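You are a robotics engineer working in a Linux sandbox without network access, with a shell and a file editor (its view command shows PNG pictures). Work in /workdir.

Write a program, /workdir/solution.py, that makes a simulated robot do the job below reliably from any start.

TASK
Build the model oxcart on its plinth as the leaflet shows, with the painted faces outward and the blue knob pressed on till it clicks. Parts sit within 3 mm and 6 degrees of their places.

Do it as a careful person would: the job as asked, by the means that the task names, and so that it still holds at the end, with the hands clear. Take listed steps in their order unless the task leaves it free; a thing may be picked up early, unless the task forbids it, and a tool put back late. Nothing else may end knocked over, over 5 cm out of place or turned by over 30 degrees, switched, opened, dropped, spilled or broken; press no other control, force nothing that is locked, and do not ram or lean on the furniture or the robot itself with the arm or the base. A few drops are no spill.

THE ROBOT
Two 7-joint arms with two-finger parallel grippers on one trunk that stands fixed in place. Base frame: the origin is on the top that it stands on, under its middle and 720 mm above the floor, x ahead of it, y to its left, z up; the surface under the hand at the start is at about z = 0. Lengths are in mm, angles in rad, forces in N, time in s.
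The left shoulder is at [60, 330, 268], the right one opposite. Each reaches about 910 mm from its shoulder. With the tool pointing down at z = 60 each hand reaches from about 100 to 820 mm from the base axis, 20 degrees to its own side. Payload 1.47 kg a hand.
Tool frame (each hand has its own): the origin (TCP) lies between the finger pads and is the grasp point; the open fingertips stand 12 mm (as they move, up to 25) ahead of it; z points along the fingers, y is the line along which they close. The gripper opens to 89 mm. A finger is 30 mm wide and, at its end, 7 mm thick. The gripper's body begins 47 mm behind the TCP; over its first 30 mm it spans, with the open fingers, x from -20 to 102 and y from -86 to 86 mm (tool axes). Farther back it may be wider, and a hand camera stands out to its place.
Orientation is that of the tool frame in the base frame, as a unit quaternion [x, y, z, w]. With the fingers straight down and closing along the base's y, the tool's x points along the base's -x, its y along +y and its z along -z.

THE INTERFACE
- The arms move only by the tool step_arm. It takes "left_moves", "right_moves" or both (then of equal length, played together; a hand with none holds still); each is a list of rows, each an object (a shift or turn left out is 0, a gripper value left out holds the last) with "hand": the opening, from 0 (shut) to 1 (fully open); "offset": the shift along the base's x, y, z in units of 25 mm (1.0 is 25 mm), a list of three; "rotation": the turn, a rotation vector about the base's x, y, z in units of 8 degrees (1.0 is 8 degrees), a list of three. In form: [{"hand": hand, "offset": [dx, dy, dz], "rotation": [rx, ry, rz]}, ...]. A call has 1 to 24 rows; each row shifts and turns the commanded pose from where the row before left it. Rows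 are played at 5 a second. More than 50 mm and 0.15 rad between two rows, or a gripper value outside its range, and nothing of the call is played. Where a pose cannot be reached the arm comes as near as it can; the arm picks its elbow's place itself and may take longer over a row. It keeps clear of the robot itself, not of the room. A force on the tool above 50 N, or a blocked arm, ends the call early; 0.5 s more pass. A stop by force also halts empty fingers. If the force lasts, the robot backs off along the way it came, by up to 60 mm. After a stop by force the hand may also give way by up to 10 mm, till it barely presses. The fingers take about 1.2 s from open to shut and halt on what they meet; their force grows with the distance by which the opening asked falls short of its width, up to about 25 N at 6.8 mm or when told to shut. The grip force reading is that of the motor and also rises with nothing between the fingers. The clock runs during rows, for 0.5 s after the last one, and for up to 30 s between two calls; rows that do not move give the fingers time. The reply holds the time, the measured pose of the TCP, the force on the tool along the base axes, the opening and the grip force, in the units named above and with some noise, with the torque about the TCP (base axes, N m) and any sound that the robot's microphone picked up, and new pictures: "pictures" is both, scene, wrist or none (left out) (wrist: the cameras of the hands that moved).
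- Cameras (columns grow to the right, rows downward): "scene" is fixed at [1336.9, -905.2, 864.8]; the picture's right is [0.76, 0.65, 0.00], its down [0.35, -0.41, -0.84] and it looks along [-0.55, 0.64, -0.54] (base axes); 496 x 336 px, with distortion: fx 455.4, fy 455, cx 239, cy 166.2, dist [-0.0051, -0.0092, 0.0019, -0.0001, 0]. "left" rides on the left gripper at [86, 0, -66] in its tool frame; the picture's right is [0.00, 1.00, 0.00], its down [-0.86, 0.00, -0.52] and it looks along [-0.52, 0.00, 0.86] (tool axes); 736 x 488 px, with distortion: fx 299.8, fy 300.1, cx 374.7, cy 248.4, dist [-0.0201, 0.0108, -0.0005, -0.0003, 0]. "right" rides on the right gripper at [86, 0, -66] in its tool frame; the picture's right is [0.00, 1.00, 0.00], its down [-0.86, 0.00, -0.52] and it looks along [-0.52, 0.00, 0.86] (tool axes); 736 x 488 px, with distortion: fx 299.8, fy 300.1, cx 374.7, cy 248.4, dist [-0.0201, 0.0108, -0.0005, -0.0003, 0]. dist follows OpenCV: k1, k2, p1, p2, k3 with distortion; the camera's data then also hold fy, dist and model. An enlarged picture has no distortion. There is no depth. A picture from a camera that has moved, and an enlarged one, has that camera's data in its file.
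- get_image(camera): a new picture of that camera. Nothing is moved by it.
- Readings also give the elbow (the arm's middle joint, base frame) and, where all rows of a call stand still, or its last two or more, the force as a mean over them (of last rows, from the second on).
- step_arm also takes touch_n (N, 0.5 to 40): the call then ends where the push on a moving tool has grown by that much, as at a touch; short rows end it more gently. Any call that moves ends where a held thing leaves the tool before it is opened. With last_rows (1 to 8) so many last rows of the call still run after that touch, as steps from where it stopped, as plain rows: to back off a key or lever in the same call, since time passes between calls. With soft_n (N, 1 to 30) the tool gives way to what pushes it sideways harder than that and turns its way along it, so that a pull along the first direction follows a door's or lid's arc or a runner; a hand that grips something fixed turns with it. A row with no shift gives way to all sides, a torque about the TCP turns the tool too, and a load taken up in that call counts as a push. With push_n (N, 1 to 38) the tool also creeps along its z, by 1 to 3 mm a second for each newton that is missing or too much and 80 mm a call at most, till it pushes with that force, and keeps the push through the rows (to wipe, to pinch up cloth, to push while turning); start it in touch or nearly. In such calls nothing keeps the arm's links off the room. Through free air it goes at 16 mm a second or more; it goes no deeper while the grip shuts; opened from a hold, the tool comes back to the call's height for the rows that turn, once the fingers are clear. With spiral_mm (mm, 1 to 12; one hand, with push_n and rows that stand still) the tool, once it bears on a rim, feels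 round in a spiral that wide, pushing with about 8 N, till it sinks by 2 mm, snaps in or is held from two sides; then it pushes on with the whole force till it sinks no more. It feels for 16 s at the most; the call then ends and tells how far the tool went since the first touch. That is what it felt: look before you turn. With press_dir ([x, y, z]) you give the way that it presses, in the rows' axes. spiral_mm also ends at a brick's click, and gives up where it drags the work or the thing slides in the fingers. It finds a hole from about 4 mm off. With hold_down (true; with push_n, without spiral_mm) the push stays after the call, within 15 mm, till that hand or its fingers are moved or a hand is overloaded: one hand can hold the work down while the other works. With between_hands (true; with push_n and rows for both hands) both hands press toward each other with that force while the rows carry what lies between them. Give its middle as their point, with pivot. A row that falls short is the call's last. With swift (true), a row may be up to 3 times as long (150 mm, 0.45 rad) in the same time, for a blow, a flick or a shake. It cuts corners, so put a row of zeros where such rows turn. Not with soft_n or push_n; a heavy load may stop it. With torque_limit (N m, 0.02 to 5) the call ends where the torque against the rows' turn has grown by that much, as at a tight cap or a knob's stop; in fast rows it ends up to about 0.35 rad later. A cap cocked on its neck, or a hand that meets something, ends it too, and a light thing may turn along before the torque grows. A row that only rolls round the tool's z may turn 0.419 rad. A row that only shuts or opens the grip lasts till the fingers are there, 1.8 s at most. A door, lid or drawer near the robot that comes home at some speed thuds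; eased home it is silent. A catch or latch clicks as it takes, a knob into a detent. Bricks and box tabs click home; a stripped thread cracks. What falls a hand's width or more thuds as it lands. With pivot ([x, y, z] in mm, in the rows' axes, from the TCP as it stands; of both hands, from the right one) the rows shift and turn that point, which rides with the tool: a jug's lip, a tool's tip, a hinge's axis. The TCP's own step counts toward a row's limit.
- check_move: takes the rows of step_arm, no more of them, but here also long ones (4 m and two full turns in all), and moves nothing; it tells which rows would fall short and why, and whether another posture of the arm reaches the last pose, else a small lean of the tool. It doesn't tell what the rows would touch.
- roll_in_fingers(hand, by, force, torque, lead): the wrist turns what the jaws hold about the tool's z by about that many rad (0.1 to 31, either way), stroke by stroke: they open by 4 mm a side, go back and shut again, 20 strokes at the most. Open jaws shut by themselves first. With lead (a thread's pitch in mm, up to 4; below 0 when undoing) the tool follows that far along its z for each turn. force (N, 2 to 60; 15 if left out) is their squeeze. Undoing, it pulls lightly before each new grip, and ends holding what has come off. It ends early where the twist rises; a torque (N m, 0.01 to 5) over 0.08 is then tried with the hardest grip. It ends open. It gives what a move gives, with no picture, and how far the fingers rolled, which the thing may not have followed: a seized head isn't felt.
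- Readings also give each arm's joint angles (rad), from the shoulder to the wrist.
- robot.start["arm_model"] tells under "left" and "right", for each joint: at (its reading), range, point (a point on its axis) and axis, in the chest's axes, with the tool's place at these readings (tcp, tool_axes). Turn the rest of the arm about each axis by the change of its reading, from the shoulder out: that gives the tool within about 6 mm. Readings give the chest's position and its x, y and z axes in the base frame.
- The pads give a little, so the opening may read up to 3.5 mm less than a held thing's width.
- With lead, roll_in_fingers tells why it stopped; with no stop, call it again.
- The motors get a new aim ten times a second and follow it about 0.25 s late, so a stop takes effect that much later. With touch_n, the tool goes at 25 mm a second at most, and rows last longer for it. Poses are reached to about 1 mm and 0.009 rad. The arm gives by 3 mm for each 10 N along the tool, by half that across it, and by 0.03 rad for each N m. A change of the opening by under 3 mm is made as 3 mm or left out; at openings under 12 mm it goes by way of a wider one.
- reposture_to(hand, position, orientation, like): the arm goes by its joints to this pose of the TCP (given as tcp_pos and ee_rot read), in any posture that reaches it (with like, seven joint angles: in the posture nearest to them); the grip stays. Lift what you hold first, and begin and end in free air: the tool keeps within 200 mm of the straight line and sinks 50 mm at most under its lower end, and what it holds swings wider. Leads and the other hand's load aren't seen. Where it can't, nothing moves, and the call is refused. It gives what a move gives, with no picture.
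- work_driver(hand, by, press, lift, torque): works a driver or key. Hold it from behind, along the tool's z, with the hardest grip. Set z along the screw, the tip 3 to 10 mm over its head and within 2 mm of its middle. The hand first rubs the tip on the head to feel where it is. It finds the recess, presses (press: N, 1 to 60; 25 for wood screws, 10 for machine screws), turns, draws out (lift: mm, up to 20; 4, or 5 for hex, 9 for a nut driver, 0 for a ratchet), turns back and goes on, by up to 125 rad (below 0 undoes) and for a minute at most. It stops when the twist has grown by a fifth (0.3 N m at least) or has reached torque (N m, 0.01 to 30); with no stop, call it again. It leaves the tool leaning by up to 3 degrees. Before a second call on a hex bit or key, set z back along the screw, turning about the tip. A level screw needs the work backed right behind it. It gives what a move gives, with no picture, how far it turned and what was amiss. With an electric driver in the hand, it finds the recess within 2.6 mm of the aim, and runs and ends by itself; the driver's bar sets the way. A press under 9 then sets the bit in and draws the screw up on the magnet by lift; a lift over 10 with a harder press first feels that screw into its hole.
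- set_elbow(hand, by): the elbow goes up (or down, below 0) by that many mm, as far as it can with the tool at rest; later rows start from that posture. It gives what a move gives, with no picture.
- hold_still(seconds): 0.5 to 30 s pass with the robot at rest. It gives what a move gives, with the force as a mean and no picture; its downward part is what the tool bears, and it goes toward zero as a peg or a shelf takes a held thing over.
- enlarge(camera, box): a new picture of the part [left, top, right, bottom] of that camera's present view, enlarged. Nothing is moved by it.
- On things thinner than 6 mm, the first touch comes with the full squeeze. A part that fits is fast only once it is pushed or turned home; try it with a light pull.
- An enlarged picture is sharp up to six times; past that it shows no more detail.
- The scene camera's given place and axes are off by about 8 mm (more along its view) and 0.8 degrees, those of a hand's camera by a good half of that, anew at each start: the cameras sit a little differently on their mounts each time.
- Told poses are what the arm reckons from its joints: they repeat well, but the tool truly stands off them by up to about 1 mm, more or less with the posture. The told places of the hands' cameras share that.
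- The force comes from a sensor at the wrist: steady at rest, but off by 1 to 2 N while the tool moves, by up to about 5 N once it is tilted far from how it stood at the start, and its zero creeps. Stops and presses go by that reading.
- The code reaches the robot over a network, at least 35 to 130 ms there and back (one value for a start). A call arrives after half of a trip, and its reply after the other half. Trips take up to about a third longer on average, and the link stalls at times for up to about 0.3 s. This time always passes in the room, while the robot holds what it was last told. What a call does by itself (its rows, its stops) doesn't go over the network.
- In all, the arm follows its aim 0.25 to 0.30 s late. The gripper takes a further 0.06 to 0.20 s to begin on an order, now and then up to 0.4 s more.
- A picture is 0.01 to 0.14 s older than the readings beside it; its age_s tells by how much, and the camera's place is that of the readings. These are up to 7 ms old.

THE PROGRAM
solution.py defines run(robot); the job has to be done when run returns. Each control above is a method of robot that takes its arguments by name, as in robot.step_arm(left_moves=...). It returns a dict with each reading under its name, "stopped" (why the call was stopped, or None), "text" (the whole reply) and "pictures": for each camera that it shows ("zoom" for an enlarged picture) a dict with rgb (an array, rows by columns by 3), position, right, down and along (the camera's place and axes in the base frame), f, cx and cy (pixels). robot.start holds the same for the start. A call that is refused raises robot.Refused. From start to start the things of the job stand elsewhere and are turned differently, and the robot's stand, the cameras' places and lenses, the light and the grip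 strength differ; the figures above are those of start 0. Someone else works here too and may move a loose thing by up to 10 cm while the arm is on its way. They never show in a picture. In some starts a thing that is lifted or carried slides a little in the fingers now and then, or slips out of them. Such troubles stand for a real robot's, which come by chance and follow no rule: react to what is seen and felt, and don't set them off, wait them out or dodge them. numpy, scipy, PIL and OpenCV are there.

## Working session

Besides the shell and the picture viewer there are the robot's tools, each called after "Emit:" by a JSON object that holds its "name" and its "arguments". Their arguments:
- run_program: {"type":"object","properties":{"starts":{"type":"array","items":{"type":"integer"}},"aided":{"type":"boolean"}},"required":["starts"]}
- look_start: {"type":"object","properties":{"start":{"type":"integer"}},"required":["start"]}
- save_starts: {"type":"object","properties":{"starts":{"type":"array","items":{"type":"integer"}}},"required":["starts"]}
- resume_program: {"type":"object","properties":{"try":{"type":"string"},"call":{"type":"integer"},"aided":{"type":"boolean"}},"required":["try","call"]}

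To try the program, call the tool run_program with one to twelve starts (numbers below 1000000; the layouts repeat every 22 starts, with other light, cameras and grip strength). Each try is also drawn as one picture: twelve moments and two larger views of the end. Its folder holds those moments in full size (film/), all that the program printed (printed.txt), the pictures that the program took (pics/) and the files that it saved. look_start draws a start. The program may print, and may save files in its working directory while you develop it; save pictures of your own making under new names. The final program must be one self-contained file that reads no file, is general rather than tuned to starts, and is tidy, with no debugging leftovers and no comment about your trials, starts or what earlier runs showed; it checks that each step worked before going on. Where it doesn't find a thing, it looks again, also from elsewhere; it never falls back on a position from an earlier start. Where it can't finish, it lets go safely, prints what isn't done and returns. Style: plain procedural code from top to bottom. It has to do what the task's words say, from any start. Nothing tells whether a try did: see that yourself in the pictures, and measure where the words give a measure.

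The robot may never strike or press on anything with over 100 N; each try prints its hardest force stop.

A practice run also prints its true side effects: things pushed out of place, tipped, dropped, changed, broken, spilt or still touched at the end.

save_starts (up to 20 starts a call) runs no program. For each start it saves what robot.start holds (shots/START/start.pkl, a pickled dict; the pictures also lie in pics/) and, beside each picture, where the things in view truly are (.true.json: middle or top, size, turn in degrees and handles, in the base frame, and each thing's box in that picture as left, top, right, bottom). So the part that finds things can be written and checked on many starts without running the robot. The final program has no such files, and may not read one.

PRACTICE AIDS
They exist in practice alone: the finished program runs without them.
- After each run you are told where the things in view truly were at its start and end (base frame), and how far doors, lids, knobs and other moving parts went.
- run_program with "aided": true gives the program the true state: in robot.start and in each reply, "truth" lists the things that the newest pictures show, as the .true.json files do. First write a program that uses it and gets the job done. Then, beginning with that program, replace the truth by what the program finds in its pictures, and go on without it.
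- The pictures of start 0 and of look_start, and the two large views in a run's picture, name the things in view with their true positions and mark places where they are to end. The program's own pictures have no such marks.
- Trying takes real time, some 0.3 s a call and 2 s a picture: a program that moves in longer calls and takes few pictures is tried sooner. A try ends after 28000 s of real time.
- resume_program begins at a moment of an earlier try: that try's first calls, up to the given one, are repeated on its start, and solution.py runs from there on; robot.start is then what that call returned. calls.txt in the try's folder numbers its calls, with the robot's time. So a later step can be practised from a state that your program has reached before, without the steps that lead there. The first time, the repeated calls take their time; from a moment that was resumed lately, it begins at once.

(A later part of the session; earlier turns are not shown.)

```bash
cd /workdir; cat src/z_run.py; cat src/i_job.py
```

```text
# ---------------------------------------------------------------- the job

def begin(robot):
    chest = shift(*robot.start["chest position"])
    chest[:3, :3] = np.transpose(robot.start["chest axes"])
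    STATE.update(robot=robot, arms=robot.start["arm_model"], chest=chest, things=[], built={}, tried=[], heard="", stances={}, gains={},
                 dice=np.random.default_rng(0), mounts={hand: dict(step=np.zeros(6), slack=MOUNT_SLACK) for hand in HANDS},
                 errors={hand: dict(step=np.zeros(6), slack=STANCE_SLACK) for hand in HANDS})
    note_readings(robot.start)
    STATE["tables"] = seat(dict(kind="tables"), None, shift(705, -35, 0), slack((20, 40, 0.01), (0.01, 0.01, 1)))
    STATE["things"].append(STATE["tables"])
    STATE.update(shaken=False, refused=[], lenses={}, aims={hand: STATE["stances"][hand]["told"] for hand in HANDS})


def recover():
    """Sets things right after a trouble, so that the work can go on."""
    call("hold_still", seconds=1.5)
    for hand in HANDS:
        check_hold(hand)
    for hand in HANDS:
        withdraw(hand)
    for hand in HANDS:
        if held_by(hand) and not any(name.endswith(held_by(hand)[0]["kind"]) for name, _, _ in steps_left()[:1]):
            put_down(hand)
    for thing in STATE["things"]:
        if thing.get("lost"):
            find_again(thing)
            STATE["shaken"] |= np.linalg.norm(centre_of(thing) - centre_of(STATE["built"]["plinth"])) < 200


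def steps_left():
    return [step for step in STEPS if step[0] not in STATE["built"]]


def build(name, parent, place):
    (lay_floor if name == "floor" else fit_part)(name, STATE["built"][parent], place)


def build_cart():
    """Works through the leaflet. After a trouble it sets things right and goes on, as long as it makes headway."""
    troubles, fewest = [], len(STEPS)
    while len(troubles) < 12:
        try:
            if troubles:
                recover()
            if STATE["shaken"]:
                STATE["shaken"] = False
                inspect()
            while steps_left():
                build(*steps_left()[0])
                if len(steps_left()) < fewest:
                    troubles, fewest = [], len(steps_left())
            if not clicked():
                press_knob()
            return inspect()
        except Trouble as trouble:
            troubles.append(trouble)
    raise troubles[-1]


def stand_clear():
    """Sets down what the hands still hold and takes them away from the work."""
    for action, hand in itertools.product((check_hold, withdraw, put_down, park, park), HANDS):
        try:
            if action is not put_down or held_by(hand):
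                action(hand)
        except Trouble:
            continue


def run(robot):
    begin(robot)
    try:
        survey()
        build_cart()
        print("The oxcart is built and the knob has clicked.")
    except (Trouble, ArithmeticError, LookupError, ValueError) as trouble:
        undone = [name for name, _, _ in steps_left()] + ["the knob's click"] * (not clicked())
        print(f"Stopped: {trouble}. Not done: {', '.join(undone) or 'the last check'}.")
    stand_clear()


# ---------------------------------------------------------------- taking and placing parts

# The leaflet's steps: the part's name, which ends with its kind, what it sits on, and its pose there.
STEPS = [("chassis", "plinth", shift(-50, 0, 72)),
         ("left wheel", "chassis", shift(0, 66, 0)), ("right wheel", "chassis", HALF_TURN @ shift(0, 66, 0)),
         ("left pin", "chassis", shift(0, 87, -11.5)), ("right pin", "chassis", shift(0, -87, -11.5)),
         ("floor", "chassis", shift(0, 0, 11)),
         ("left side", "floor", shift(0, 44.5, 10)), ("right side", "floor", HALF_TURN @ shift(0, 44.5, 10)),
         ("front gate", "floor", shift(62, 0, 10) @ turn(Z, 90)), ("rear gate", "floor", shift(-62, 0, 10) @ turn(Z, 90)),
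         ("front sack", "floor", shift(28, 0, 10)), ("rear sack", "floor", shift(-28, 0, 10)),
         ("front bar", "floor", shift(62, 0, 67.3)), ("rear bar", "floor", shift(-62, 0, 67.3)),
         ("yoke", "chassis", shift(176.1, 0, 3)), ("knob", "chassis", shift(176.1, 0, 25.3))]
# From a part's place to where it just comes free, in its own axes.
ENTRY = dict(chassis=12 * Z, wheel=44.6 * Y, pin=19.5 * Z, floor=9.6 * Z, side=9.5 * Z, gate=57 * Z, sack=57 * Z, bar=12.2 * Z,
             yoke=25.5 * Z, knob=10.8 * Z)
# How loosely a part sits in its place, and in the fingers.
PLAY = dict(chassis=slack(0.3, (0.5, 0.3, 0.4)), wheel=slack((0.3, 1.5, 0.3), 1), pin=slack((0.3, 0.3, 0.5), 1),
            floor=slack(0.3, (0.3, 1, 0.3)), side=slack(0.3, (1, 0.2, 0.2)), gate=slack(0.6, 0.7), sack=slack((2, 2, 0.3), 0.5),
            bar=slack(0.5, 0.4), yoke=slack(0.4, (2, 1, 3)), knob=slack((0.3, 0.3, 3), 1))
# The kind of part that keeps a part from coming out again.
LOCKED_BY = dict(plinth="plinth", chassis="wheel", wheel="pin", floor="side", side="gate", gate="bar", yoke="knob")
IN_HAND = slack((2, 0.3, 2), (0.6, 4, 0.6))
HOVER = 18.0


def family_of(thing):
    """A thing with all that it sits on and all that sits on these."""
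    return [member for member in STATE["things"] if root_of(member) is root_of(thing)]


def loose_parts(*kinds):
    return [thing for thing in STATE["things"] if thing["kind"] in kinds and not among(thing, STATE["built"].values())]


def lose(thing, why):
    """Notes that a thing has to be looked for again."""
    seat(thing, None, pose_of(thing), FREE)["lost"] = True
    raise Trouble(f"the {thing['kind']} {why}")


def refit(views, things, reaches=(5, 3, 2, 1.5, 1)):
    adjust(views, things, things + errors_in(views), reaches)


def make_sure_of(thing, views, spread, frame, others=()):
    """Refits a doubtful thing from the other poses and within the spread, which counts in the frame. Returns its best likeness."""
    edges = agreement(thing, views)[0]
    if edges < 0.88:
        pose, guesses = pose_of(thing), [(1.04 * likeness(thing, views), thing["step"])]
        starts = [(guess, (2.5, 2, 1.5, 1)) for guess in others]
        if edges < 0.7:
            scenes = [known_scene(view, thing) for view in views]
            starts += [(best_pose_near(shape_of(thing["kind"]), pose, frame, share * spread, scenes)[1], (5, 4, 3, 2, 1.5, 1))
                       for share in (0.5, 1, 1)]
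        for guess, reaches in starts:
            adjust(views, [set_pose(thing, guess)], [thing], reaches)
            guesses.append((likeness(thing, views), thing["step"]))
        thing["step"] = max(guesses, key=lambda guess: guess[0])[1]
    return likeness(thing, views)


def see_in_hand(hand, views):
    """Whether the views bear out how a part lies in the fingers. It may have slid down between them, or tilted."""
    thing, across = held_by(hand)[0], tool(hand)[:3, 1]
    downward = across * across[2] - Z
    for play, spread in ((thing["slack"], slack((6, 0.3, 6), (0.5, 12, 0.5))), (slack(3, 8), slack(4, 10))):
        thing["slack"] = play
        make_sure_of(thing, views, spread, tool(hand), [shift(*slide * downward) @ pose_of(thing) for slide in range(-6, 22, 3)])
        edges, _, count = agreement(thing, views)
        if edges > 0.6 or count < 15:
            return True
    return False


def check_hold(hand):
    for thing in held_by(hand):
        if STATE["stances"][hand]["width"] < max(thing["width"] - 9, 1.5):
            lose(thing, "slipped out of the fingers")


def take(plan):
    """Takes a part, from where it lies or out of the other hand, and draws it clear."""
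    hand, thing = plan["hand"], plan["thing"]
    giver = other(hand) if held_by(other(hand)) else None
    park(hand if giver else other(hand))
    set_width(hand, max(plan["opening"], PEEPING))
    STATE["tried"].append(pose_of(thing) @ plan["tool"])
    if giver:
        travel(giver, plan["meeting"] @ grip_in(giver)["tool"])
        travel(hand, pose_of(thing) @ plan["tool"] @ shift(0, 0, -130))
    travel(hand, pose_of(thing) @ plan["tool"] @ shift(0, 0, -BACK_OFF))
    views, expected = [look(hand)] + [look(giver) for _ in held_by(other(hand))], pose_of(thing)
    check_hold(other(hand))
    refit(views, family_of(thing))
    if giver:
        see_in_hand(giver, views)
    else:
        borne_out = make_sure_of(thing, views, slack(3, 4), shift(*centre_of(thing)))
        if borne_out < 0.6 * CONVINCING + 0.01 * max(apart(pose_of(thing), expected)[0] - 5, 0) and agreement(thing, views)[2] > 15:
            lose(thing, "is not where it was")
    goal = pose_of(thing) @ plan["tool"]
    room = gap_to(surroundings(hand, [thing])["cloud"], hand_shape(round(plan["opening"])), goal, 0)
    if room < -1 and apart(goal, expected @ plan["tool"])[0] > 2:
        raise Trouble(f"the {thing['kind']} lies otherwise than it seemed")
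    set_width(hand, plan["opening"])
    go(hand, goal @ shift(0, 0, -30), 12)
    if not move({hand: goal}, 3, touch_n=6) and apart(tool(hand), goal)[0] > 1.5:
        go(hand, goal, 3)
    if apart(tool(hand), goal)[0] > 3 or not max(plan["width"] - 7, 1.5) < set_width(hand, 0) < plan["width"] + 4:
        set_width(hand, plan["opening"])
        go(hand, goal @ shift(0, 0, -BACK_OFF), 12)
        if giver:
            raise Trouble(f"the {thing['kind']} could not be handed over")
        lose(thing, "did not come between the fingers")
    slid, former = untwist(inverse(tool(hand)) @ goal) * (1, 0, 1, 0, 1, 0), thing.get("width")
    seat(thing, hand, twist(slid) @ inverse(plan["tool"]), IN_HAND).update(width=plan["width"], doubted=False)
    if giver:
        set_width(giver, former + 12)
        go(giver, aim_of(giver) @ shift(0, 0, -130), 12)
    else:
        go(hand, shift(*way_off(thing)) @ aim_of(hand), 6)
    check_hold(hand)


def let_go(hand, opening, parent, place):
    """Opens the fingers and draws them back from a part, which then sits on the parent at about this place."""
    thing = held_by(hand)[0]
    last = pose_of(thing)
    set_width(hand, opening)
    set_pose(seat(thing, parent, place, slack(3, 4)), last)
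    go(hand, aim_of(hand) @ shift(0, 0, -BACK_OFF), 10)


def withdraw(hand):
    """Draws a hand that stands close to something away from it: with its part, or else back or up, whichever is freer."""
    around, start = surroundings(hand), tool(hand)
    if load_gap(hand, start, around, 12) < 12:
        ways = [shift(*way_off(thing)) @ start for thing in held_by(hand)] or [shift(0, 0, 60) @ start, start @ shift(0, 0, -60)]
        go(hand, max(ways, key=lambda way: sum(load_gap(hand, between(start, way, share), around, 25) for share in (0.2, 0.5, 1))), 12)


def put_down(hand):
    """Sets what a hand holds on a free spot."""
    stand = plan_rest(hand)
    if stand is None:
        raise Trouble(f"there is no free spot for the {held_by(hand)[0]['kind']}")
    goal = stand["pose"] @ grip_in(hand)["tool"]
    park(other(hand))
    travel(hand, shift(0, 0, 30) @ goal)
    move({hand: shift(0, 0, -6) @ goal}, 2, touch_n=3)
    check_hold(hand)
    let_go(hand, stand["opening"], None, stand["pose"])


def point_at(hand, press):
    """Brings a shut hand to stand a little short of a pose."""
    park(other(hand))
    set_width(hand, 0)
    travel(hand, press @ shift(0, 0, -45))


def drag(hand, press, depth, way):
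    """Feels for a thing's top with the fingertips at about this pose, presses so much deeper and draws the thing along by a shift."""
    go(hand, shift(0, 0, 4) @ press, 12)
    move({hand: shift(0, 0, -4) @ press}, 1, touch_n=3)
    move({hand: shift(0, 0, -depth) @ aim_of(hand)})
    move({hand: way @ aim_of(hand)}, 3)
    go(hand, aim_of(hand) @ shift(0, 0, -48), 15)


def draw_out(thing):
    """Drags a part that leaves the fingers no room away from its neighbours. It then has to be looked for again."""
    plan = plan_drag(thing)
    if plan:
        hand, press, way = plan
        point_at(hand, press)
        drag(hand, press, 1.5, way)
    lose(thing, "cannot be gripped where it lies")


def clear_away(sweep, but=None, margin=3):
    """Sets aside the loose parts that lie within these (shape, pose) pairs. Returns whether there were any."""
    things = [thing for thing in loose_parts(*HOLDS) if thing["parent"] is None and thing is not but]
    things = [thing for thing in things if any(least_gap(shape, pose, cloud_of(thing)) < margin for shape, pose in sweep)]
    for thing in things:
        plan = plan_fetch([thing])
        if plan is None:
            draw_out(thing)
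        take(plan)
        put_down(plan["hand"])
    return bool(things)


def fetch(kind, goals, lead):
    """Picks up a part of this kind: in a grip that suits its place, or else in one that allows a handover, or else anyhow."""
    parts, others = loose_parts(kind), [thing for thing in loose_parts(*HOLDS) if thing["parent"] is None]
    clear_away([(shape_of(kind), shift(*share * lead) @ goals[0]) for share in (0, 0.3, 0.6, 1)], parts[0] if len(parts) == 1 else None)
    for _ in range(3):
        if plan_fetch(parts, ignored=others, limit=20) is None:
            draw_out(parts[0])
        wishes = itertools.product(((goals, False, 11), (goals, True, 12), (goals, False, 20), (None, False, 20)), ((), others))
        plans = (plan_fetch(parts, places, lead + 15 * Z, handover, ignored, limit) for (places, handover, limit), ignored in wishes)
        plan = next(filter(None, plans))
        if not clear_away(plan["sweep"], plan["thing"]):
            break
    take(plan)


def see_cart(views, more=()):
    """Fits the cart and some more things to the views. The plinth slides easily, so it is also sought a little farther off."""
    built = list(STATE["built"].values())
    refit(views, built + list(more))
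    if joint_agreement(built, views) < 0.78:
        for thing in built[1:]:
            thing["step"] = np.zeros(6)
        fit_widely(built, views, itertools.product((0, 12, -12), repeat=2), (16, 12, 9, 6, 4))
        refit(views, built + list(more))
    if joint_agreement(built, views) < 0.5:
        lose(built[0], "is not where it was")


def watch_cart(hand, thing, spot):
    """Fits the cart and a part at it to new pictures. With a spot, the other hand's camera looks there too."""
    views = [look(hand)] + ([] if spot is None else [look(other(hand), spot)])
    check_hold(hand)
    see_cart(views, [thing])
    if thing["parent"] == hand and not see_in_hand(hand, views):
        withdraw(hand)
        put_down(hand)
        lose(thing, "lay askew in the fingers")
    return views


def line_up(hand, goal, way):
    """Brings a held part more nearly onto its way than the arm does by itself. Returns the shift by which the hand aims off for that."""
    foot, offset = (inverse(tool(hand)) @ pose_of(held_by(hand)[0]))[:3, 3], np.zeros(3)
    for _ in range(5):
        go(hand, shift(*offset) @ goal, 8)
        call("hold_still", seconds=0.5)
        miss = np.cross(way, np.cross(carry(goal, foot) - carry(tool(hand), foot), way))
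        if np.linalg.norm(miss) < 0.6:
            break
        offset = offset + 0.6 * miss
    return shift(*offset)


def push_home(hand, kind, goal, way, spiral):
    """Pushes the part in a hand along the way till the tool is at the goal. Returns how far short it stays.

    If two pushes end at the mouth of the hole, it feels for the hole in so wide a spiral.
    """
    mouth = np.linalg.norm(ENTRY[kind]) - 2.5
    for push in range(5):
        move({hand: shift(*way) @ goal}, 1.5, touch_n=4)
        call("hold_still", seconds=0.5)
        check_hold(hand)
        if push == 1 and (goal - tool(hand))[:3, 3] @ way > mouth and spiral:
            move({hand: aim_of(hand)}, push_n=8, spiral_mm=spiral, press_dir=list(way))
            STATE["aims"][hand] = STATE["stances"][hand]["told"]
        short = (goal - tool(hand))[:3, 3] @ way
        if short < (4 if kind == "knob" else 1.2) or short > mouth and push > 0:
            break
    return short


def watch_joint(hand, stand, lead):
    """Brings the other hand's camera to see a held part and what it is to enter. Returns the spot it looks at, or None."""
    thing, cloud = held_by(hand)[0], surroundings(hand, (), False)["cloud"]
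    shape = shape_of(thing["kind"])
    mating = cloud[depth_inside(shape, carry(inverse(stand["pose"]), cloud)) < 2]
    targets = np.r_[carry(pose_of(thing), shape["skin"][:40, :3]), mating[np.argsort(-mating @ lead)[:20]] + HOVER * Z]
    seen = go_and_see(other(hand), targets, [carry(tool(hand), CAMERA_AT)], (250, 320, 390), sweep_of(stand, grip_in(hand)))
    return targets.mean(0) - HOVER * Z if seen else None


def insert(hand, stand, name, parent):
    """Carries the part in a hand to its place on the cart, pushes it home and lets go."""
    thing = held_by(hand)[0]
    kind, place = thing["kind"], inverse(pose_of(parent)) @ stand["pose"]
    lead, depth = stand["pose"][:3, :3] @ ENTRY[kind], np.linalg.norm(ENTRY[kind])

    def aim(short):
        return pose_of(parent) @ place @ shift(*short * unit(ENTRY[kind])) @ inverse(pose_of(thing)) @ tool(hand)

    park(other(hand))
    travel(hand, shift(0, 0, HOVER) @ aim(depth + 4))
    spot = watch_joint(hand, stand, lead)
    watch_cart(hand, thing, spot)
    if apart(aim(0), stand["pose"] @ grip_in(hand)["tool"])[0] > 6 or load_gap(hand, aim(depth + 4), surroundings(hand), 1) < -1:
        raise Trouble(f"the {kind} or the cart has shifted")
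    STATE["tried"].append(aim(0))
    if kind == "knob":
        STATE["heard"] = ""
    for attempt in range(8):
        go(hand, aim(depth + 4), 8)
        watch_cart(hand, thing, spot)
        way = unit((aim(0) - aim(1))[:3, 3])
        nudge = shift(*np.cross(way, STATE["dice"].normal(0, min(0.25 * attempt, 0.8), 3)))
        offset = line_up(hand, nudge @ aim(4 if kind == "sack" else depth + 3), way) @ nudge
        # A spiral presses hard enough to tip the body off the chassis, if it bears on the body's rear end.
        spiral = 0 if name.startswith("rear") or kind == "wheel" else 3 if kind in ("yoke", "knob") else min(attempt, 2)
        short = push_home(hand, kind, offset @ aim(0), way, spiral)
        if kind == "wheel" and short < 12:
            watch_cart(hand, thing, spot)
            short = push_home(hand, kind, offset @ aim(0), way, spiral)
        if short < depth - 2.5 and apart(tool(hand), aim(short))[0] > 4.5:
            watch_cart(hand, thing, spot)
        if short < (1.5 if kind == "wheel" else 4.5) and apart(tool(hand), aim(short))[0] < 4.5:
            let_go(hand, stand["opening"], parent, place)
            set_width(hand, PEEPING)
            return confirm(name, thing, watch_cart(hand, thing, spot))
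        go(hand, shift(*(short - depth - 4) * way) @ aim_of(hand), 6)
    STATE["shaken"] = True
    put_down(hand)
    lose(thing, "does not go into its place")


def confirm(name, thing, views):
    """Counts a part as built if the views show it in its place, or not much better anywhere near it."""
    STATE["built"].pop(name, None)
    best = make_sure_of(thing, views, slack(4, 6), shift(*centre_of(thing)))
    seen = pose_of(thing)
    adjust(views, [seat(thing, thing["parent"], thing["seat"], PLAY[thing["kind"]])], [thing], (2, 1.5, 1))
    if likeness(thing, views) < 0.72 * max(best, CONVINCING):
        set_pose(thing, seen)
        if best < CONVINCING:
            lose(thing, "is not to be seen in its place")
    weights = dict(knob=(1, 1, 0.4), wheel=(0.5, 1, 0.5)).get(thing["kind"], (1, 1, 1))
    distance, angle = apart(twist(thing["step"] * (*weights, 1, 1, 1)), np.eye(4))
    if distance > 2.2 or angle > 4.5:
        seat(thing, None, seen, slack(3, 4))
        raise Trouble(f"the {name} does not sit in its place")
    STATE["built"][name] = thing


def inspect():
    """Looks the cart over. A part that has left its place is struck off, to be set in again."""
    built = STATE["built"]
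    views = views_of(carry(pose_of(built["plinth"]), np.array([-10, 0, 100])), 4, (280, 340))
    see_cart(views)
    for name, thing in list(built.items()):
        edges, _, count = agreement(thing, views)
        locked = any(part["kind"] == LOCKED_BY.get(thing["kind"]) for part in built.values())
        if count > 30 and not locked and (edges < 0.5 or np.linalg.norm(thing["step"][:3]) > 2.2):
            thing["slack"] = slack(3, 4)
            confirm(name, thing, views)


def fit_part(name, parent, place):
    """Brings a part to its place, changing hands where the first grip does not suit. One that seems to be there gets a second look."""
    kind = name.split()[-1]
    goals, lead = equal_poses(kind, pose_of(parent) @ place), (pose_of(parent) @ place)[:3, :3] @ ENTRY[kind]
    for thing, goal in itertools.product(loose_parts(kind), goals):
        pose = pose_of(thing)
        if thing["parent"] is None and not thing.get("doubted") and apart(pose, goal)[0] < 6 and apart(pose, goal)[1] < 10:
            views = views_of(centre_of(thing), 3, (220, 280, 340), True)
            set_pose(seat(thing, parent, inverse(pose_of(parent)) @ goal, slack(3, 4)), pose)["doubted"] = True
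            see_cart(views, [thing])
            return confirm(name, thing, views)
    if not any(held_by(hand) for hand in HANDS):
        fetch(kind, goals, lead)
    for fresh in (True, False):
        hand = next(hand for hand in HANDS if held_by(hand))
        thing, grip = held_by(hand)[0], grip_in(hand)
        stand = best_stand(hand, kind, grip, goals, lead + 15 * Z, surroundings(hand, (), False), 20)
        awkward = fresh and stand["cost"] > 11
        plan = awkward and plan_handover(thing, hand, grip, suited_grips(other(hand), kind, goals, lead + 15 * Z, [thing]))
        if not plan:
            break
        take(plan)
    if stand["pose"] is None:
        put_down(hand)
        raise Trouble(f"no grip was found in which the {kind} can be set in")
    insert(hand, stand, name, parent)
```

```bash
cd /workdir; cat src/f_arm.py
```

```text
# ---------------------------------------------------------------- moving the arms

WIDEST = 88.8
CELL = 3.5
DOWN = turn(X, 180)


class Trouble(Exception):
    """Something went otherwise than planned; the text says what."""


class NoWay(Trouble):
    """A hand cannot get to a place; it stays in free air."""


def call(control, **arguments):
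    """Uses one of the robot's controls and notes how the hands then stand."""
    try:
        reply = getattr(STATE["robot"], control)(**arguments)
    except STATE["robot"].Refused as refusal:
        raise Trouble(f"{control} was refused ({refusal})") from refusal
    note_readings(reply)
    STATE["heard"] += str(reply.get("heard") or "")
    return reply


def note_readings(reply):
    for hand in HANDS:
        if hand + "_tcp_pos" in reply:
            told = shift(*reply[hand + "_tcp_pos"])
            told[:3, :3] = Rotation.from_quat(reply[hand + "_ee_rot"]).as_matrix()
            STATE["stances"][hand] = dict(told=told, width=reply[hand + "_width"], error=STATE["errors"][hand],
                                          angles=np.array(reply[hand + "_joint angles"]),
                                          force=np.array(reply.get(hand + "_mean force", reply[hand + "_ft_force"])))


def tool(hand):
    return tool_pose(STATE["stances"][hand])


def other(hand):
    return HANDS[hand == "left"]


def held_by(hand):
    return [thing for thing in STATE["things"] if thing["parent"] == hand]


def apart(first, second):
    """The distance (mm) and the angle (degrees) between two poses."""
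    step = untwist(inverse(first) @ second)
    return np.linalg.norm(step[:3]), np.degrees(np.linalg.norm(step[3:]))


def between(start, goal, share):
    """The pose that lies so far along the straight way from one pose to another."""
    return start @ twist(share * untwist(inverse(start) @ goal))


def arm_at(hand, angles):
    """The tool's pose at these joint angles, with each joint's axis and a point on it."""
    model = STATE["arms"][hand]
    pose, axes, points = STATE["chest"], [], []
    for axis, point, angle in zip(unit(np.array(model["axis"])), np.array(model["point"]), angles - model["at"]):
        axes.append(pose[:3, :3] @ axis)
        points.append(carry(pose, point))
        link = twist(np.r_[0, 0, 0, axis * angle])
        link[:3, 3] = point - link[:3, :3] @ point
        pose = pose @ link
    end = shift(*model["tcp"])
    end[:3, :3] = np.transpose(model["tool_axes"])
    return pose @ end, np.array(axes), np.array(points)


def angles_for(hand, goal, like=None):
    """Joint angles that put the tool at a pose, with the elbow up or like the given ones; None where there are none."""
    model = STATE["arms"][hand]
    wrist = goal[:3, 3] - 200 * goal[:3, 2] - carry(STATE["chest"], np.array(model["point"][0]))
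    if np.linalg.norm(wrist) > 730:
        return None
    angles = np.array([np.arctan2(wrist[1], wrist[0]) * model["axis"][0][2], 0.2, 0, 1.5, 0, 1.2, 0]) if like is None else like.copy()
    if like is None:
        pose, axes, _ = arm_at(hand, angles)
        angles[6] = axes[6] @ pose[:3, 2] * np.arctan2(goal[:3, 0] @ pose[:3, 1], goal[:3, 0] @ pose[:3, 0])
    free = [0, 1, 3, 4, 5, 6]
    for _ in range(30):
        pose, axes, points = arm_at(hand, angles)
        error = np.r_[(goal - pose)[:3, 3] / 300, cv2.Rodrigues(goal[:3, :3] @ pose[:3, :3].T)[0][:, 0]]
        if np.linalg.norm(error) < 2e-3:
            angles[6] = angles[6] if like is not None else (angles[6] + np.pi) % (2 * np.pi) - np.pi
            return angles if joint_room(hand, angles) > 0.03 else None
        rates = np.c_[np.cross(axes, pose[:3, 3] - points) / 300, axes][free].T
        change = np.linalg.solve(rates.T @ rates + 1e-3 * np.eye(6), rates.T @ error)
        angles[free] += change / max(1, np.abs(change).max() / 0.4)
    return None


def joint_room(hand, angles):
    lowest, highest = np.transpose(STATE["arms"][hand]["range"])
    return min((angles - lowest).min(), (highest - angles).min())


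def strain(hand, angles):
    """The cost of a posture: near a joint's end, with a straight wrist, or at full stretch."""
    if angles is None:
        return np.inf
    joints = arm_at(hand, angles)[2]
    excess = ((0.3 - joint_room(hand, angles)) / 0.15, (0.3 - abs(angles[5])) / 0.2, (np.linalg.norm(joints[4] - joints[0]) - 610) / 20)
    return (np.maximum(excess, 0) ** 2).sum()


def arm_spine(hand, angles):
    """Points along the middle of an arm, from its foot to its flange."""
    joints = arm_at(hand, angles)[2]
    joints = np.r_[[joints[0] * (1, 1, 0)], joints]
    return np.concatenate([np.linspace(a, b, int(np.linalg.norm(b - a) / 50) + 2)[1:] for a, b in zip(joints, joints[1:])])


def surroundings(hand, but=(), with_other_arm=True):
    """What a hand has to keep clear of: the things and the other hand, as shapes and as points, and the other arm's spine."""
    things = [thing for thing in STATE["things"] if thing["parent"] != hand and not among(thing, but)
              and (thing["kind"] == "plinth" or not thing.get("lost"))]
    stance = STATE["stances"][other(hand)]
    shapes = [(shape_of(thing["kind"]), pose_of(thing)) for thing in things]
    shapes += [(hand_shape(round(stance["width"])), tool_pose(stance))] * with_other_arm
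    return dict(shapes=shapes, cloud=np.concatenate([carry(pose, shape["cloud"]) for shape, pose in shapes]),
                spine=arm_spine(other(hand), stance["angles"])[:None if with_other_arm else 6])


def gap_to(cloud, shape, pose, enough):
    """How far a shape at a pose stays from these points and from the table; at most enough."""
    corners = carry(pose, shape["corners"])
    near = cloud[((cloud > corners.min(0) - enough) & (cloud < corners.max(0) + enough)).all(1)]
    near = carry(inverse(pose), near)
    near = near[((near > shape["corners"].min(0) - enough) & (near < shape["corners"].max(0) + enough)).all(1)]
    return min(enough, corners[:, 2].min(), depth_inside(shape, near).min(initial=enough))


def arm_gap(hand, angles, around):
    """How far an arm's links and its hand stay from the other arm, and its links from all else."""
    spine, pose = arm_spine(hand, angles), arm_at(hand, angles)[0]
    body = np.r_[spine, carry(pose, np.array([(0, 0, -100), (0, 0, -40), (60, 0, -90)]))]
    tall = around["cloud"][around["cloud"][:, 2] > spine[10:, 2].min() - 100][::3]
    return min(cdist(body, around["spine"]).min() - 100, spine[10:, 2].min() - 60, cdist(spine[10:], tall).min(initial=1e3) - 55)


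def loads_of(hand):
    """The shapes of a hand and of what it holds, with their poses in the tool frame."""
    return ([(hand_shape(round(STATE["stances"][hand]["width"])), np.eye(4))]
            + [(shape_of(thing["kind"]), inverse(tool(hand)) @ pose_of(thing)) for thing in held_by(hand)])


def load_gap(hand, pose, around, enough):
    """How far a hand and what it holds would stay from all else, with the tool at this pose."""
    return min(gap_to(around["cloud"], shape, pose @ place, enough) for shape, place in loads_of(hand))


def aim_of(hand):
    """Where a hand has been told to be. It rests within a millimetre of that, unless something holds it back."""
    return STATE["aims"][hand] @ twist(STATE["errors"][hand]["step"])


def rows_between(starts, ends, pace):
    """For each hand the rows, equally many, that take it straight from one pose to another by pace mm a row at most."""
    steps = {hand: np.r_[(end - starts[hand])[:3, 3] / 25, np.degrees(untwist(end @ inverse(starts[hand]))[3:]) / 8]
             for hand, end in ends.items()}
    count = int(max(max(np.linalg.norm(step[:3]) * 25 / pace, np.linalg.norm(step[3:]) * 1.2) for step in steps.values())) + 1
    return {hand: [dict(offset=list(step[:3] / count), rotation=list(step[3:] / count))] * count for hand, step in steps.items()}


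def play(rows, **options):
    """Plays the hands' rows. Returns why it was stopped, or None."""
    for first in range(0, max(map(len, rows.values())), 24):
        stopped = call("step_arm", **{hand + "_moves": own[first:first + 24] for hand, own in rows.items()}, **options)["stopped"]
        if stopped:
            STATE["aims"].update({hand: STATE["stances"][hand]["told"] for hand in rows})
            return stopped
    return None


def move(goals, pace=30.0, **options):
    """Moves hands straight to poses. Returns why it was stopped, or None."""
    starts = dict(STATE["aims"])
    ends = {hand: goal @ inverse(twist(STATE["errors"][hand]["step"])) for hand, goal in goals.items()}
    STATE["aims"].update(ends)
    stopped = play(rows_between(starts, ends, pace), **options)
    for hand in ends if "row's line" in (stopped or "") else ():
        way, done = (ends[hand] - starts[hand])[:3, 3], (STATE["aims"][hand] - starts[hand])[:3, 3]
        STATE["aims"][hand] = between(starts[hand], ends[hand], done @ way / (way @ way + 1e-6))
    return stopped


def go(hand, goal, pace=30.0):
    """Moves a hand straight to a pose through free air. Unless it is rising fast, it halts at a touch."""
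    for _ in range(2):
        rising = pace > 12 and goal[2, 3] > tool(hand)[2, 3] + 5
        stopped = move({hand: goal}, pace, **{} if rising else dict(touch_n=12))
        if stopped:
            raise Trouble(f"the {hand} hand was {stopped}")
        if max(apart(tool(hand), goal)) < 2.5:
            return
        STATE["aims"][hand] = STATE["stances"][hand]["told"]
    if max(apart(tool(hand), goal)) > 6:
        raise Trouble(f"the {hand} hand does not reach its place")


def set_width(hand, width):
    """Opens or shuts a gripper. Returns the opening that it then has."""
    if abs(STATE["stances"][hand]["width"] - width) > 1.5:
        call("step_arm", **{hand + "_moves": [dict(hand=float(min(width / WIDEST, 1)))]})
        call("hold_still", seconds=0.5)
    return STATE["stances"][hand]["width"]


def leg_is_clear(hand, start, goal, around, margin):
    """Whether the straight way between two poses keeps the margin, or at least as clear as its ends do."""
    distance, angle = apart(start, goal)
    gaps = [load_gap(hand, between(start, goal, share), around, margin) for share in np.linspace(0, 1, int(distance / 12 + angle / 6) + 2)]
    return min(gaps) >= min(gaps[0], gaps[-1]) - 1


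def swing_is_clear(hand, first, last, around):
    """Whether an arm keeps well clear of everything while its joints turn from one posture to another."""
    if any(np.abs(np.r_[first, last] - postures).max() < 0.08 for postures in STATE["refused"]):
        return False
    for angles in np.linspace(first, last, int(np.abs((last - first) * (25, 25, 10, 20, 10, 10, 5)).max()) + 2):
        if load_gap(hand, arm_at(hand, angles)[0], around, 18) < 18 or arm_gap(hand, angles, around) < 0:
            return False
    return True


def way_up(hand, pose, like, level, aside, around):
    """A pose in free air over the given one, where the hand and its load clear this level, with its joint angles; or None."""
    lowest = load_gap(hand, shift(0, -pose[1, 3], 0) @ pose, dict(cloud=np.zeros((0, 3))), 500)
    raised = shift(*aside, max(level - lowest, 0)) @ pose
    angles = angles_for(hand, raised, like)
    if angles is None or not swing_is_clear(hand, angles, angles, around):
        return None
    return (raised, angles) if leg_is_clear(hand, pose, raised, around, 6 if any(aside) else 12) else None


def way_on(hand, angles, around):
    """Some pose, with its joint angles, to which an arm can swing from this posture; or None."""
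    dice, rest = STATE["dice"], angles_for(hand, rest_pose(hand))
    further = (angles + dice.random() * (rest - angles) * (dice.random(7) < 0.6) + dice.normal(0, 0.15, 7)) * (1, 1, 0, 1, 1, 1, 1)
    pose = arm_at(hand, further)[0]
    return (pose, further) if strain(hand, further) < 1 and pose[0, 3] > 280 and swing_is_clear(hand, angles, further, around) else None


def swing(hand, former, pose, angles):
    """Turns an arm by its joints from about the former angles to a pose. A swing that the robot refuses is not planned again."""
    STATE["errors"][hand] = dict(step=np.zeros(6), slack=STANCE_SLACK)
    try:
        reply = call("reposture_to", hand=hand, position=list(pose[:3, 3]), like=list(angles),
                     orientation=list(Rotation.from_matrix(pose[:3, :3]).as_quat()))
    except Trouble as refusal:
        STATE["refused"] += [np.r_[former, angles], np.r_[angles, former]]
        raise NoWay(f"there is no clear way for the {hand} hand") from refusal
    STATE["aims"][hand] = STATE["stances"][hand]["told"] if reply["stopped"] else pose
    if reply["stopped"]:
        raise Trouble(f"the {hand} arm was {reply['stopped']}")


def route(hand, goal, around):
    """A clear way to a pose, sought from both of its ends: the poses and postures between which the arm swings, or None."""
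    dice, trees, ends = STATE["dice"], ([], []), ((tool(hand), STATE["stances"][hand]["angles"]), (goal, None))
    for attempt, side in itertools.product(range(150), (0, 1)):
        if attempt < 6 or attempt % 3 == 0 or not trees[side]:
            aside = dice.normal(0, 45, 2) * (attempt >= 6)
            path = [way_up(hand, *ends[side], (100, 150, 200, 270, 50, 350, 120)[attempt % 7], aside, around)]
        else:
            path = trees[side][dice.integers(len(trees[side]))]
            path = path + [way_on(hand, path[-1][1], around)]
        if path[-1] and not any(np.allclose(path[-1][0], known[-1][0]) for known in trees[side]):
            trees[side].append(path)
            for facing in sorted(trees[1 - side], key=lambda known: np.abs(known[-1][1] - path[-1][1])[:6].sum())[:4]:
                if swing_is_clear(hand, path[-1][1], facing[-1][1], around):
                    return (path + facing[::-1])[::1 - 2 * side]
    return None


def cells_of(points):
    """The cells of the height map over which these points lie."""
    return tuple(np.moveaxis(np.clip(points[..., :2] / CELL + 300, 0, 599).astype(np.int32), -1, 0))


def height_map(hand):
    """How high the things stand on each cell of the table, but for what this hand holds."""
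    heights, tops = np.zeros((600, 600), np.float32), []
    for shape, pose in surroundings(hand, (), False)["shapes"]:
        tops += [carry(pose, solid["corners"]) for solid in shape["solids"]]
    for corners in sorted(tops, key=lambda corners: corners[:, 2].max()):
        cv2.fillConvexPoly(heights, cv2.convexHull(np.c_[cells_of(corners)[::-1]]), float(corners[:, 2].max()))
    return heights


def low_route(hand, goal, around):
    """Poses along the straight way to a pose, only so high that the hand and its load clear what stands there; or None."""
    start, angles, last = tool(hand), STATE["stances"][hand]["angles"], angles_for(hand, goal)
    if last is None:
        return None
    cloud, heights = surroundings(hand, (), False)["cloud"], np.zeros((600, 600), np.float32)
    np.maximum.at(heights, cells_of(cloud), cloud[:, 2])
    heights = cv2.dilate(heights, cv2.getStructuringElement(cv2.MORPH_ELLIPSE, (13, 13))) + 20
    load, poses, levels = np.concatenate([carry(place, shape["cloud"]) for shape, place in loads_of(hand)]), [], [start[2, 3]]
    for share in np.linspace(0, 1, int(max(apart(start, goal)[0] / 14, np.abs(last - angles).max() / 0.1)) + 2):
        poses.append(arm_at(hand, angles + share * (last - angles))[0])
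        poses[-1][:3, 3] = (start + share * (goal - start))[:3, 3] * (1, 1, 0)
        points = carry(poses[-1], load)
        levels.append((heights[cells_of(points)] - points[:, 2]).max())
    levels = np.max([levels[:-1], levels[1:], levels[2:] + [goal[2, 3]]], axis=0)
    levels = np.minimum(np.maximum.accumulate(levels), np.maximum.accumulate(levels[::-1])[::-1])
    poses = [shift(0, 0, level) @ pose for level, pose in zip(levels, poses)]
    for pose in poses:
        angles = angles_for(hand, pose, angles)
        if angles is None or arm_gap(hand, angles, around) < 0 or load_gap(hand, pose, around, 3) < 3:
            return None
    return poses if leg_is_clear(hand, start, poses[0], around, 8) and leg_is_clear(hand, poses[-1], goal, around, 8) else None


def follow(hand, poses):
    """Carries what a hand holds steadily along these poses."""
    legs = zip([STATE["aims"][hand]] + poses, poses)
    STATE["errors"][hand], STATE["aims"][hand] = dict(step=np.zeros(6), slack=STANCE_SLACK), poses[-1]
    stopped = play({hand: [row for start, end in legs for row in rows_between({hand: start}, {hand: end}, 15)[hand]]})
    if stopped:
        raise Trouble(f"the {hand} hand was {stopped}")


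def travel(hand, goal):
    """Takes a hand through free air to a pose: straight where that is near and clear, else up, across and down. Parts are carried low."""
    around, (distance, angle) = surroundings(hand), apart(tool(hand), goal)
    if load_gap(hand, goal, around, 1) < 0:
        raise NoWay(f"there is no room for the {hand} hand")
    if (distance < 180 and angle < 30 and angles_for(hand, goal, STATE["stances"][hand]["angles"]) is not None
            and leg_is_clear(hand, tool(hand), goal, around, 12)):
        return go(hand, goal, 12 if held_by(hand) else 30)
    poses = held_by(hand) and low_route(hand, goal, around)
    if poses:
        follow(hand, poses)
        return go(hand, goal, 12)
    stops = route(hand, goal, around)
    if stops is None:
        raise NoWay(f"there is no clear way for the {hand} hand")
    if apart(tool(hand), stops[0][0])[0] > 1:
        go(hand, stops[0][0])
    for (_, former), (pose, angles) in zip(stops, stops[1:]):
        swing(hand, former, pose, angles)
    if apart(stops[-1][0], goal)[0] > 0.5:
        go(hand, goal)


def rest_pose(hand):
    side = 1 if hand == "left" else -1
    return shift(330, side * 480, 300) @ turn(Z, -side * 90) @ DOWN


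def park(hand):
    """Takes a hand out of the other's way, to its own side. If the other one hems it in, that one goes first."""
    if apart(tool(hand), rest_pose(hand))[0] > 30:
        try:
            travel(hand, rest_pose(hand))
        except NoWay:
            for each in (other(hand), hand):
                travel(each, rest_pose(each))
```

```bash
cd /workdir; cat src/g_look.py; cd dev; ./lg 032_start75 340 362 260
```

```text
# ---------------------------------------------------------------- looking

LOOSE_PARTS = ("yoke", "bar", "bar", "sack", "sack", "knob", "pin", "pin")
# Views of the left half of the table: the spot looked at, the heading from which, and the lean.
SURVEY = [(380, 400, 180, 35), (540, 240, 135, 35), (540, 400, 90, 20), (520, 40, 45, 20),
          (620, 240, 0, 20), (470, 300, 315, 10), (380, 80, 270, 35), (460, 320, 225, 35)]
CONVINCING = 0.22


def look(hand, zoom_on=None):
    """A view from a hand's camera: all of it, or enlarged about a spot."""
    call("hold_still", seconds=0.5)
    if zoom_on is None:
        view = make_view(hand, call("get_image", camera=hand)["pictures"][hand], STATE["stances"])
        STATE["lenses"][hand] = dict(hand=hand, lens=view["lens"], on_tool=view["on_tool"], size=np.array(view["rgb"].shape[1::-1]))
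        return view
    whole = dict(STATE["lenses"][hand], stances=STATE["stances"])
    part = whole["size"] * np.clip(100 / np.linalg.norm(camera_pose(whole)[:3, 3] - zoom_on), 0.25, 0.6)
    corner = np.clip(project(whole, inverse(camera_pose(whole)), zoom_on) - part / 2, 0, whole["size"] - part)
    reply = call("enlarge", camera=hand, box=[int(n) for n in (*corner, *corner + part)])
    return make_view(hand, reply["pictures"]["zoom"], STATE["stances"])


def viewpoint(spot, heading, lean, distance):
    """The tool pose whose camera sees a spot from this heading, lean and distance."""
    return shift(*spot) @ turn(Z, heading) @ turn(Y, lean - 20) @ DOWN @ shift(*-CAMERA_AT - distance * turn(Y, -20)[:3, 2])


def go_and_see(hand, targets, eyes, distances, sweep=()):
    """Puts a free hand where its camera sees these points, from a direction unlike those of the given eyes.

    It keeps out of the sweep, the (shape, pose) pairs through which the other hand is going to move.
    """
    around, options, spot = surroundings(hand), [], targets.mean(0)
    around["cloud"] = np.concatenate([around["cloud"]] + [carry(pose, shape["cloud"]) for shape, pose in sweep])
    set_width(hand, WIDEST)
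    for heading, lean, distance in itertools.product(range(0, 360, 30), (15, 35, 55), distances):
        pose = viewpoint(spot, heading, lean, distance)
        eye = carry(pose, CAMERA_AT)
        alike = max([(unit(eye - spot) @ unit(earlier - spot)) ** 2 for earlier in eyes], default=0)
        cost = 4 * max(alike - 0.3, 0) + 6 * hidden(targets, eye, around["shapes"]).mean() + distance / 150 + abs(lean - 35) / 100
        options.append((cost + apart(tool(hand), pose)[1] / 600, pose))
    for _, pose in sorted(options, key=lambda option: option[0]):
        angles = angles_for(hand, pose)
        if strain(hand, angles) < 1 and load_gap(hand, pose, around, 30) == 30 and arm_gap(hand, angles, around) > 30:
            try:
                travel(hand, pose)
                return True
            except NoWay:
                continue
    return False


def views_of(spot, count, distances, enlarged=False):
    """Views of a spot from several directions, by the free hand that is nearest to it."""
    hand = HANDS[int(spot[1] < 0)]
    hand = other(hand) if held_by(hand) else hand
    park(other(hand))
    views, targets = [], spot + 6 * np.array([X, Y, Z, -X, -Y])
    while len(views) < count and go_and_see(hand, targets, [camera_pose(view)[:3, 3] for view in views], distances):
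        views.append(look(hand, spot if enlarged else None))
    return views


def survey_views():
    """Views of the whole table, each hand seeing its own half."""
    views = []
    for hand, side in zip(HANDS, SIGNS):
        park(other(hand))
        for x, y, heading, lean in SURVEY * (not held_by(hand)):
            set_width(hand, WIDEST)
            try:
                travel(hand, viewpoint((x, side * y, 0), side * heading, lean, 370))
                views.append(look(hand))
            except Trouble:
                continue
    return views


def find(kind, views, area, anyhow=False, hints=()):
    """A thing of this kind that is not yet known, or None. A doubtful one is looked at from nearer by."""
    tried = []
    for score, thing in search(kind, views, area, anyhow, hints):
        spot = centre_of(thing)
        if score > 2 * CONVINCING or score > CONVINCING and shape_of(kind)["radius"] > 150:
            return thing
        if score > -0.03 and all(np.linalg.norm(spot - earlier) > 30 for earlier in tried):
            tried.append(spot)
            reach = 15 + shape_of(kind)["radius"] / 2
            closer = views_of(spot, 3, (190, 250, 320) if reach < 70 else (370,), reach < 30)
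            for score, thing in search(kind, closer, np.array([spot[:2] - reach, spot[:2] + reach]), reach < 70, [pose_of(thing)])[:1]:
                if score > CONVINCING:
                    return thing
    return None


def find_anywhere(kind, views):
    """Finds a thing in these views of the table or else in new ones."""
    for attempt in range(3):
        thing = find(kind, views, table_area(), attempt > 0 and shape_of(kind)["radius"] < 150)
        if thing:
            return thing
        if attempt == 1:
            views = [view for spot in itertools.product((330, 620), (-420, -140, 140, 420)) for view in views_of(np.r_[spot, 0], 2, (300,))]
    raise Trouble(f"a {kind} is nowhere to be seen")


def joint_agreement(things, views):
    """The share of these things' outlines that the views bear out."""
    edges, _, counts = np.transpose([agreement(thing, views) for thing in things])
    return edges @ counts / (counts.sum() + 1)


def fit_widely(things, views, asides, reaches):
    """Fits the first of the things, on which the others sit, from each of these (x, y) shifts, and keeps the best fit."""
    start, fits = things[0]["step"], []
    for aside in asides:
        things[0]["step"] = start + (*aside, 0, 0, 0, 0)
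        adjust(views, things, things[:1], reaches)
        fits.append((joint_agreement(things, views), things[0]["step"]))
    things[0]["step"] = max(fits, key=lambda fit: fit[0])[1]


def survey():
    """Learns how the cameras sit and where all things are."""
    views, fingers = survey_views(), []
    for hand in HANDS:
        own = [view for view in views if view["hand"] == hand]
        balance_colours(own)
        fingers.append(calibrate_on_fingers(own))
    fit_widely([STATE["tables"]], views, [(0, aside) for aside in (-45, -15, 15, 45)], (30, 20, 12, 6, 3))
    for tray, parts in HOLDERS.items():
        holder = find_anywhere("full_" + tray, views)
        seat(holder, None, pose_of(holder), RESTING)["kind"] = tray
        STATE["things"] += [holder] + [seat(dict(kind=kind), holder, place, slack((1.5, 1, 0.7), (2, 1, 1))) for kind, place in parts]
    STATE["built"]["plinth"] = find_anywhere("plinth", views)
    STATE["things"].append(STATE["built"]["plinth"])
    things = STATE["things"][1:]
    adjust(views, things, things + errors_in(views) + list(STATE["mounts"].values()), (6, 4, 3, 2, 2), fingers)
    for kind in ("leaflet", *LOOSE_PARTS):
        STATE["things"].append(find_anywhere(kind, views))


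def find_again(thing):
    """Looks for a lost thing, first near the spot where it was and then all over the table."""
    near = centre_of(thing)[:2]
    views = views_of(np.r_[np.clip(near, (300, -480), (660, 480)), 20], 3, (300, 350))
    area = np.clip([near - 180, near + 180], *table_area())
    found = (find(thing["kind"], views, area, False, [pose_of(thing)]) or find(thing["kind"], views, area, True)
             or find_anywhere(thing["kind"], survey_views()))
    thing.update(found, lost=False)
== right pin call 340 cpu 429
 take pin right [584.5 -301.7 14.7 45.2 90] tool [586 -303.2 35.8 -44.8 0] cost 3.42 open 22.7 cpu 466
 341 step2 r[605.3 -309 121.1 45.2 0.2] w58.8 F[0 0.2 -0.3] 
 342 repo r[586.1 -303.4 120.6 -44.9 0.1] w58.8 F[0 0.2 -0.1] 
 343 step2 t12 r[586.2 -303.2 91 -44.8 0.1] w58.8 F[0 0.1 0] 
 fit [345] pin[1.2 -0.1 -0.5 -0.2 0.8 0][0.14 0.11 62]
 346 step1 r[586.3 -303.2 91.2 -44.8 0.1] w22.8 F[0 0.2 -0.1] 
 348 step3 t12 r[594.2 -295.2 64 -44.8 0.1] w22.8 F[-0.3 0 0] 
 349 step10 t6 r[594.2 -295.3 34.4 -44.8 0.1] w22.8 F[0 0.2 -0.1] 
 350 step1 r[593.7 -295.3 34 -44.8 0.1] w4.8 F[-0 0.1 -0.1] 
 352 step7 t12 r[593.4 -295.4 74.4 -44.8 0.1] w4.8 F[-0.2 0.1 -0.6] 
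 take pin HANDOVER left [591.9 -294 53.8 45.2 90] tool [623.1 -334.8 53.8 -134.8 90] cost 1.50 open 26.8 cpu 470
 353 step1 l[330.3 480 300.1 -90 0.3] w60.0 F[0.4 -0.2 -0.1] 
 355 step24 r[529 -320.6 74.2 38.6 33.1] w4.8 F[-0.4 0.2 -0.3] 
 356 step20 r[490.6 -336.6 167.7 112.5 53.6] w4.8 F[-0.3 0.5 -0.5] stopped in row 20 (right hand): the arm was blocked (upper arm on something outside); the commanded pose is now the measured one
 TROUBLE 356 the right hand was stopped in row 20 (right hand): the arm was blocked (upper arm on something outside); the commanded pose is now the measured one
== right pin call 357 cpu 470
 take pin HANDOVER left [497.2 -322.4 154 177.3 45.7] tool [489.7 -289.1 192.4 -2.7 45.7] cost 1.50 open 26.8 cpu 473
 358 step1 t12 r[488.3 -336.2 169 112.9 54.4] w4.8 F[-0.5 0.5 -0.3] 
 359 repo l[451.7 -204.3 286.6 -3.3 44.9] w60.0 F[-0.1 -0.6 0.2] 
 360 step3 t12 l[472.5 -253.1 233.3 -3.1 45.2] w60.0 F[-0.2 -0.2 0.7] 
```

```bash
cd /workdir; ls runs | tail -15; ls runs/032_start75 | head -40; sed -n 350,362p runs/032_start75/calls.txt | cut -c1-400; grep -n "upper arm\|blocked" runs/*/printed.txt | cut -c1-260 | head -30
```

```text
030_start77
030_start79
031_start65
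032_start66
032_start67
032_start68
032_start69
032_start70
032_start71
032_start72
032_start75
032_start78
032_start80
032_start85
032_start87
calls.txt
film
film.png
log.txt
o0056.jpg
o0069.jpg
o0071.jpg
o0074.jpg
o0076.jpg
o0089.jpg
o0091.jpg
o0096.jpg
o0109.jpg
o0111.jpg
o0114.jpg
o0116.jpg
o0123.jpg
o0125.jpg
o0135.jpg
o0137.jpg
o0141.jpg
o0154.jpg
o0156.jpg
o0159.jpg
o0161.jpg
o0170.jpg
o0172.jpg
o0181.jpg
o0183.jpg
o0188.jpg
o0222.jpg
o0225.jpg
o0228.jpg
o0231.jpg
o0237.jpg
o0251.jpg
o0253.jpg
o0256.jpg
o0258.jpg
o0273.jpg
350 691.6 s step_arm
351 692.6 s hold_still
352 694.9 s step_arm
353 699.3 s step_arm
354 700.4 s hold_still
355 706.0 s step_arm
356 710.9 s step_arm
357 713.0 s hold_still
358 716.9 s step_arm
359 721.1 s reposture_to
360 724.7 s step_arm
361 725.8 s hold_still
362 725.9 s get_image
runs/003_start0/printed.txt:45:the right upper arm leant on something, up to 51 N
runs/003_start0/printed.txt:50:stopped in row 11 (right hand): the arm was blocked (upper arm on something outside); the commanded pose is now the measured one
runs/003_start0/printed.txt:70:the right upper arm leant on something, up to 45 N
runs/003_start0/printed.txt:75:stopped in row 2 (right hand): the arm was blocked (upper arm on something outside); the commanded pose is now the measured one
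runs/003_start0/printed.txt:96:the right upper arm leant on something, up to 47 N
runs/003_start0/printed.txt:101:stopped in row 2 (right hand): the arm was blocked (upper arm on something outside); the commanded pose is now the measured one
```

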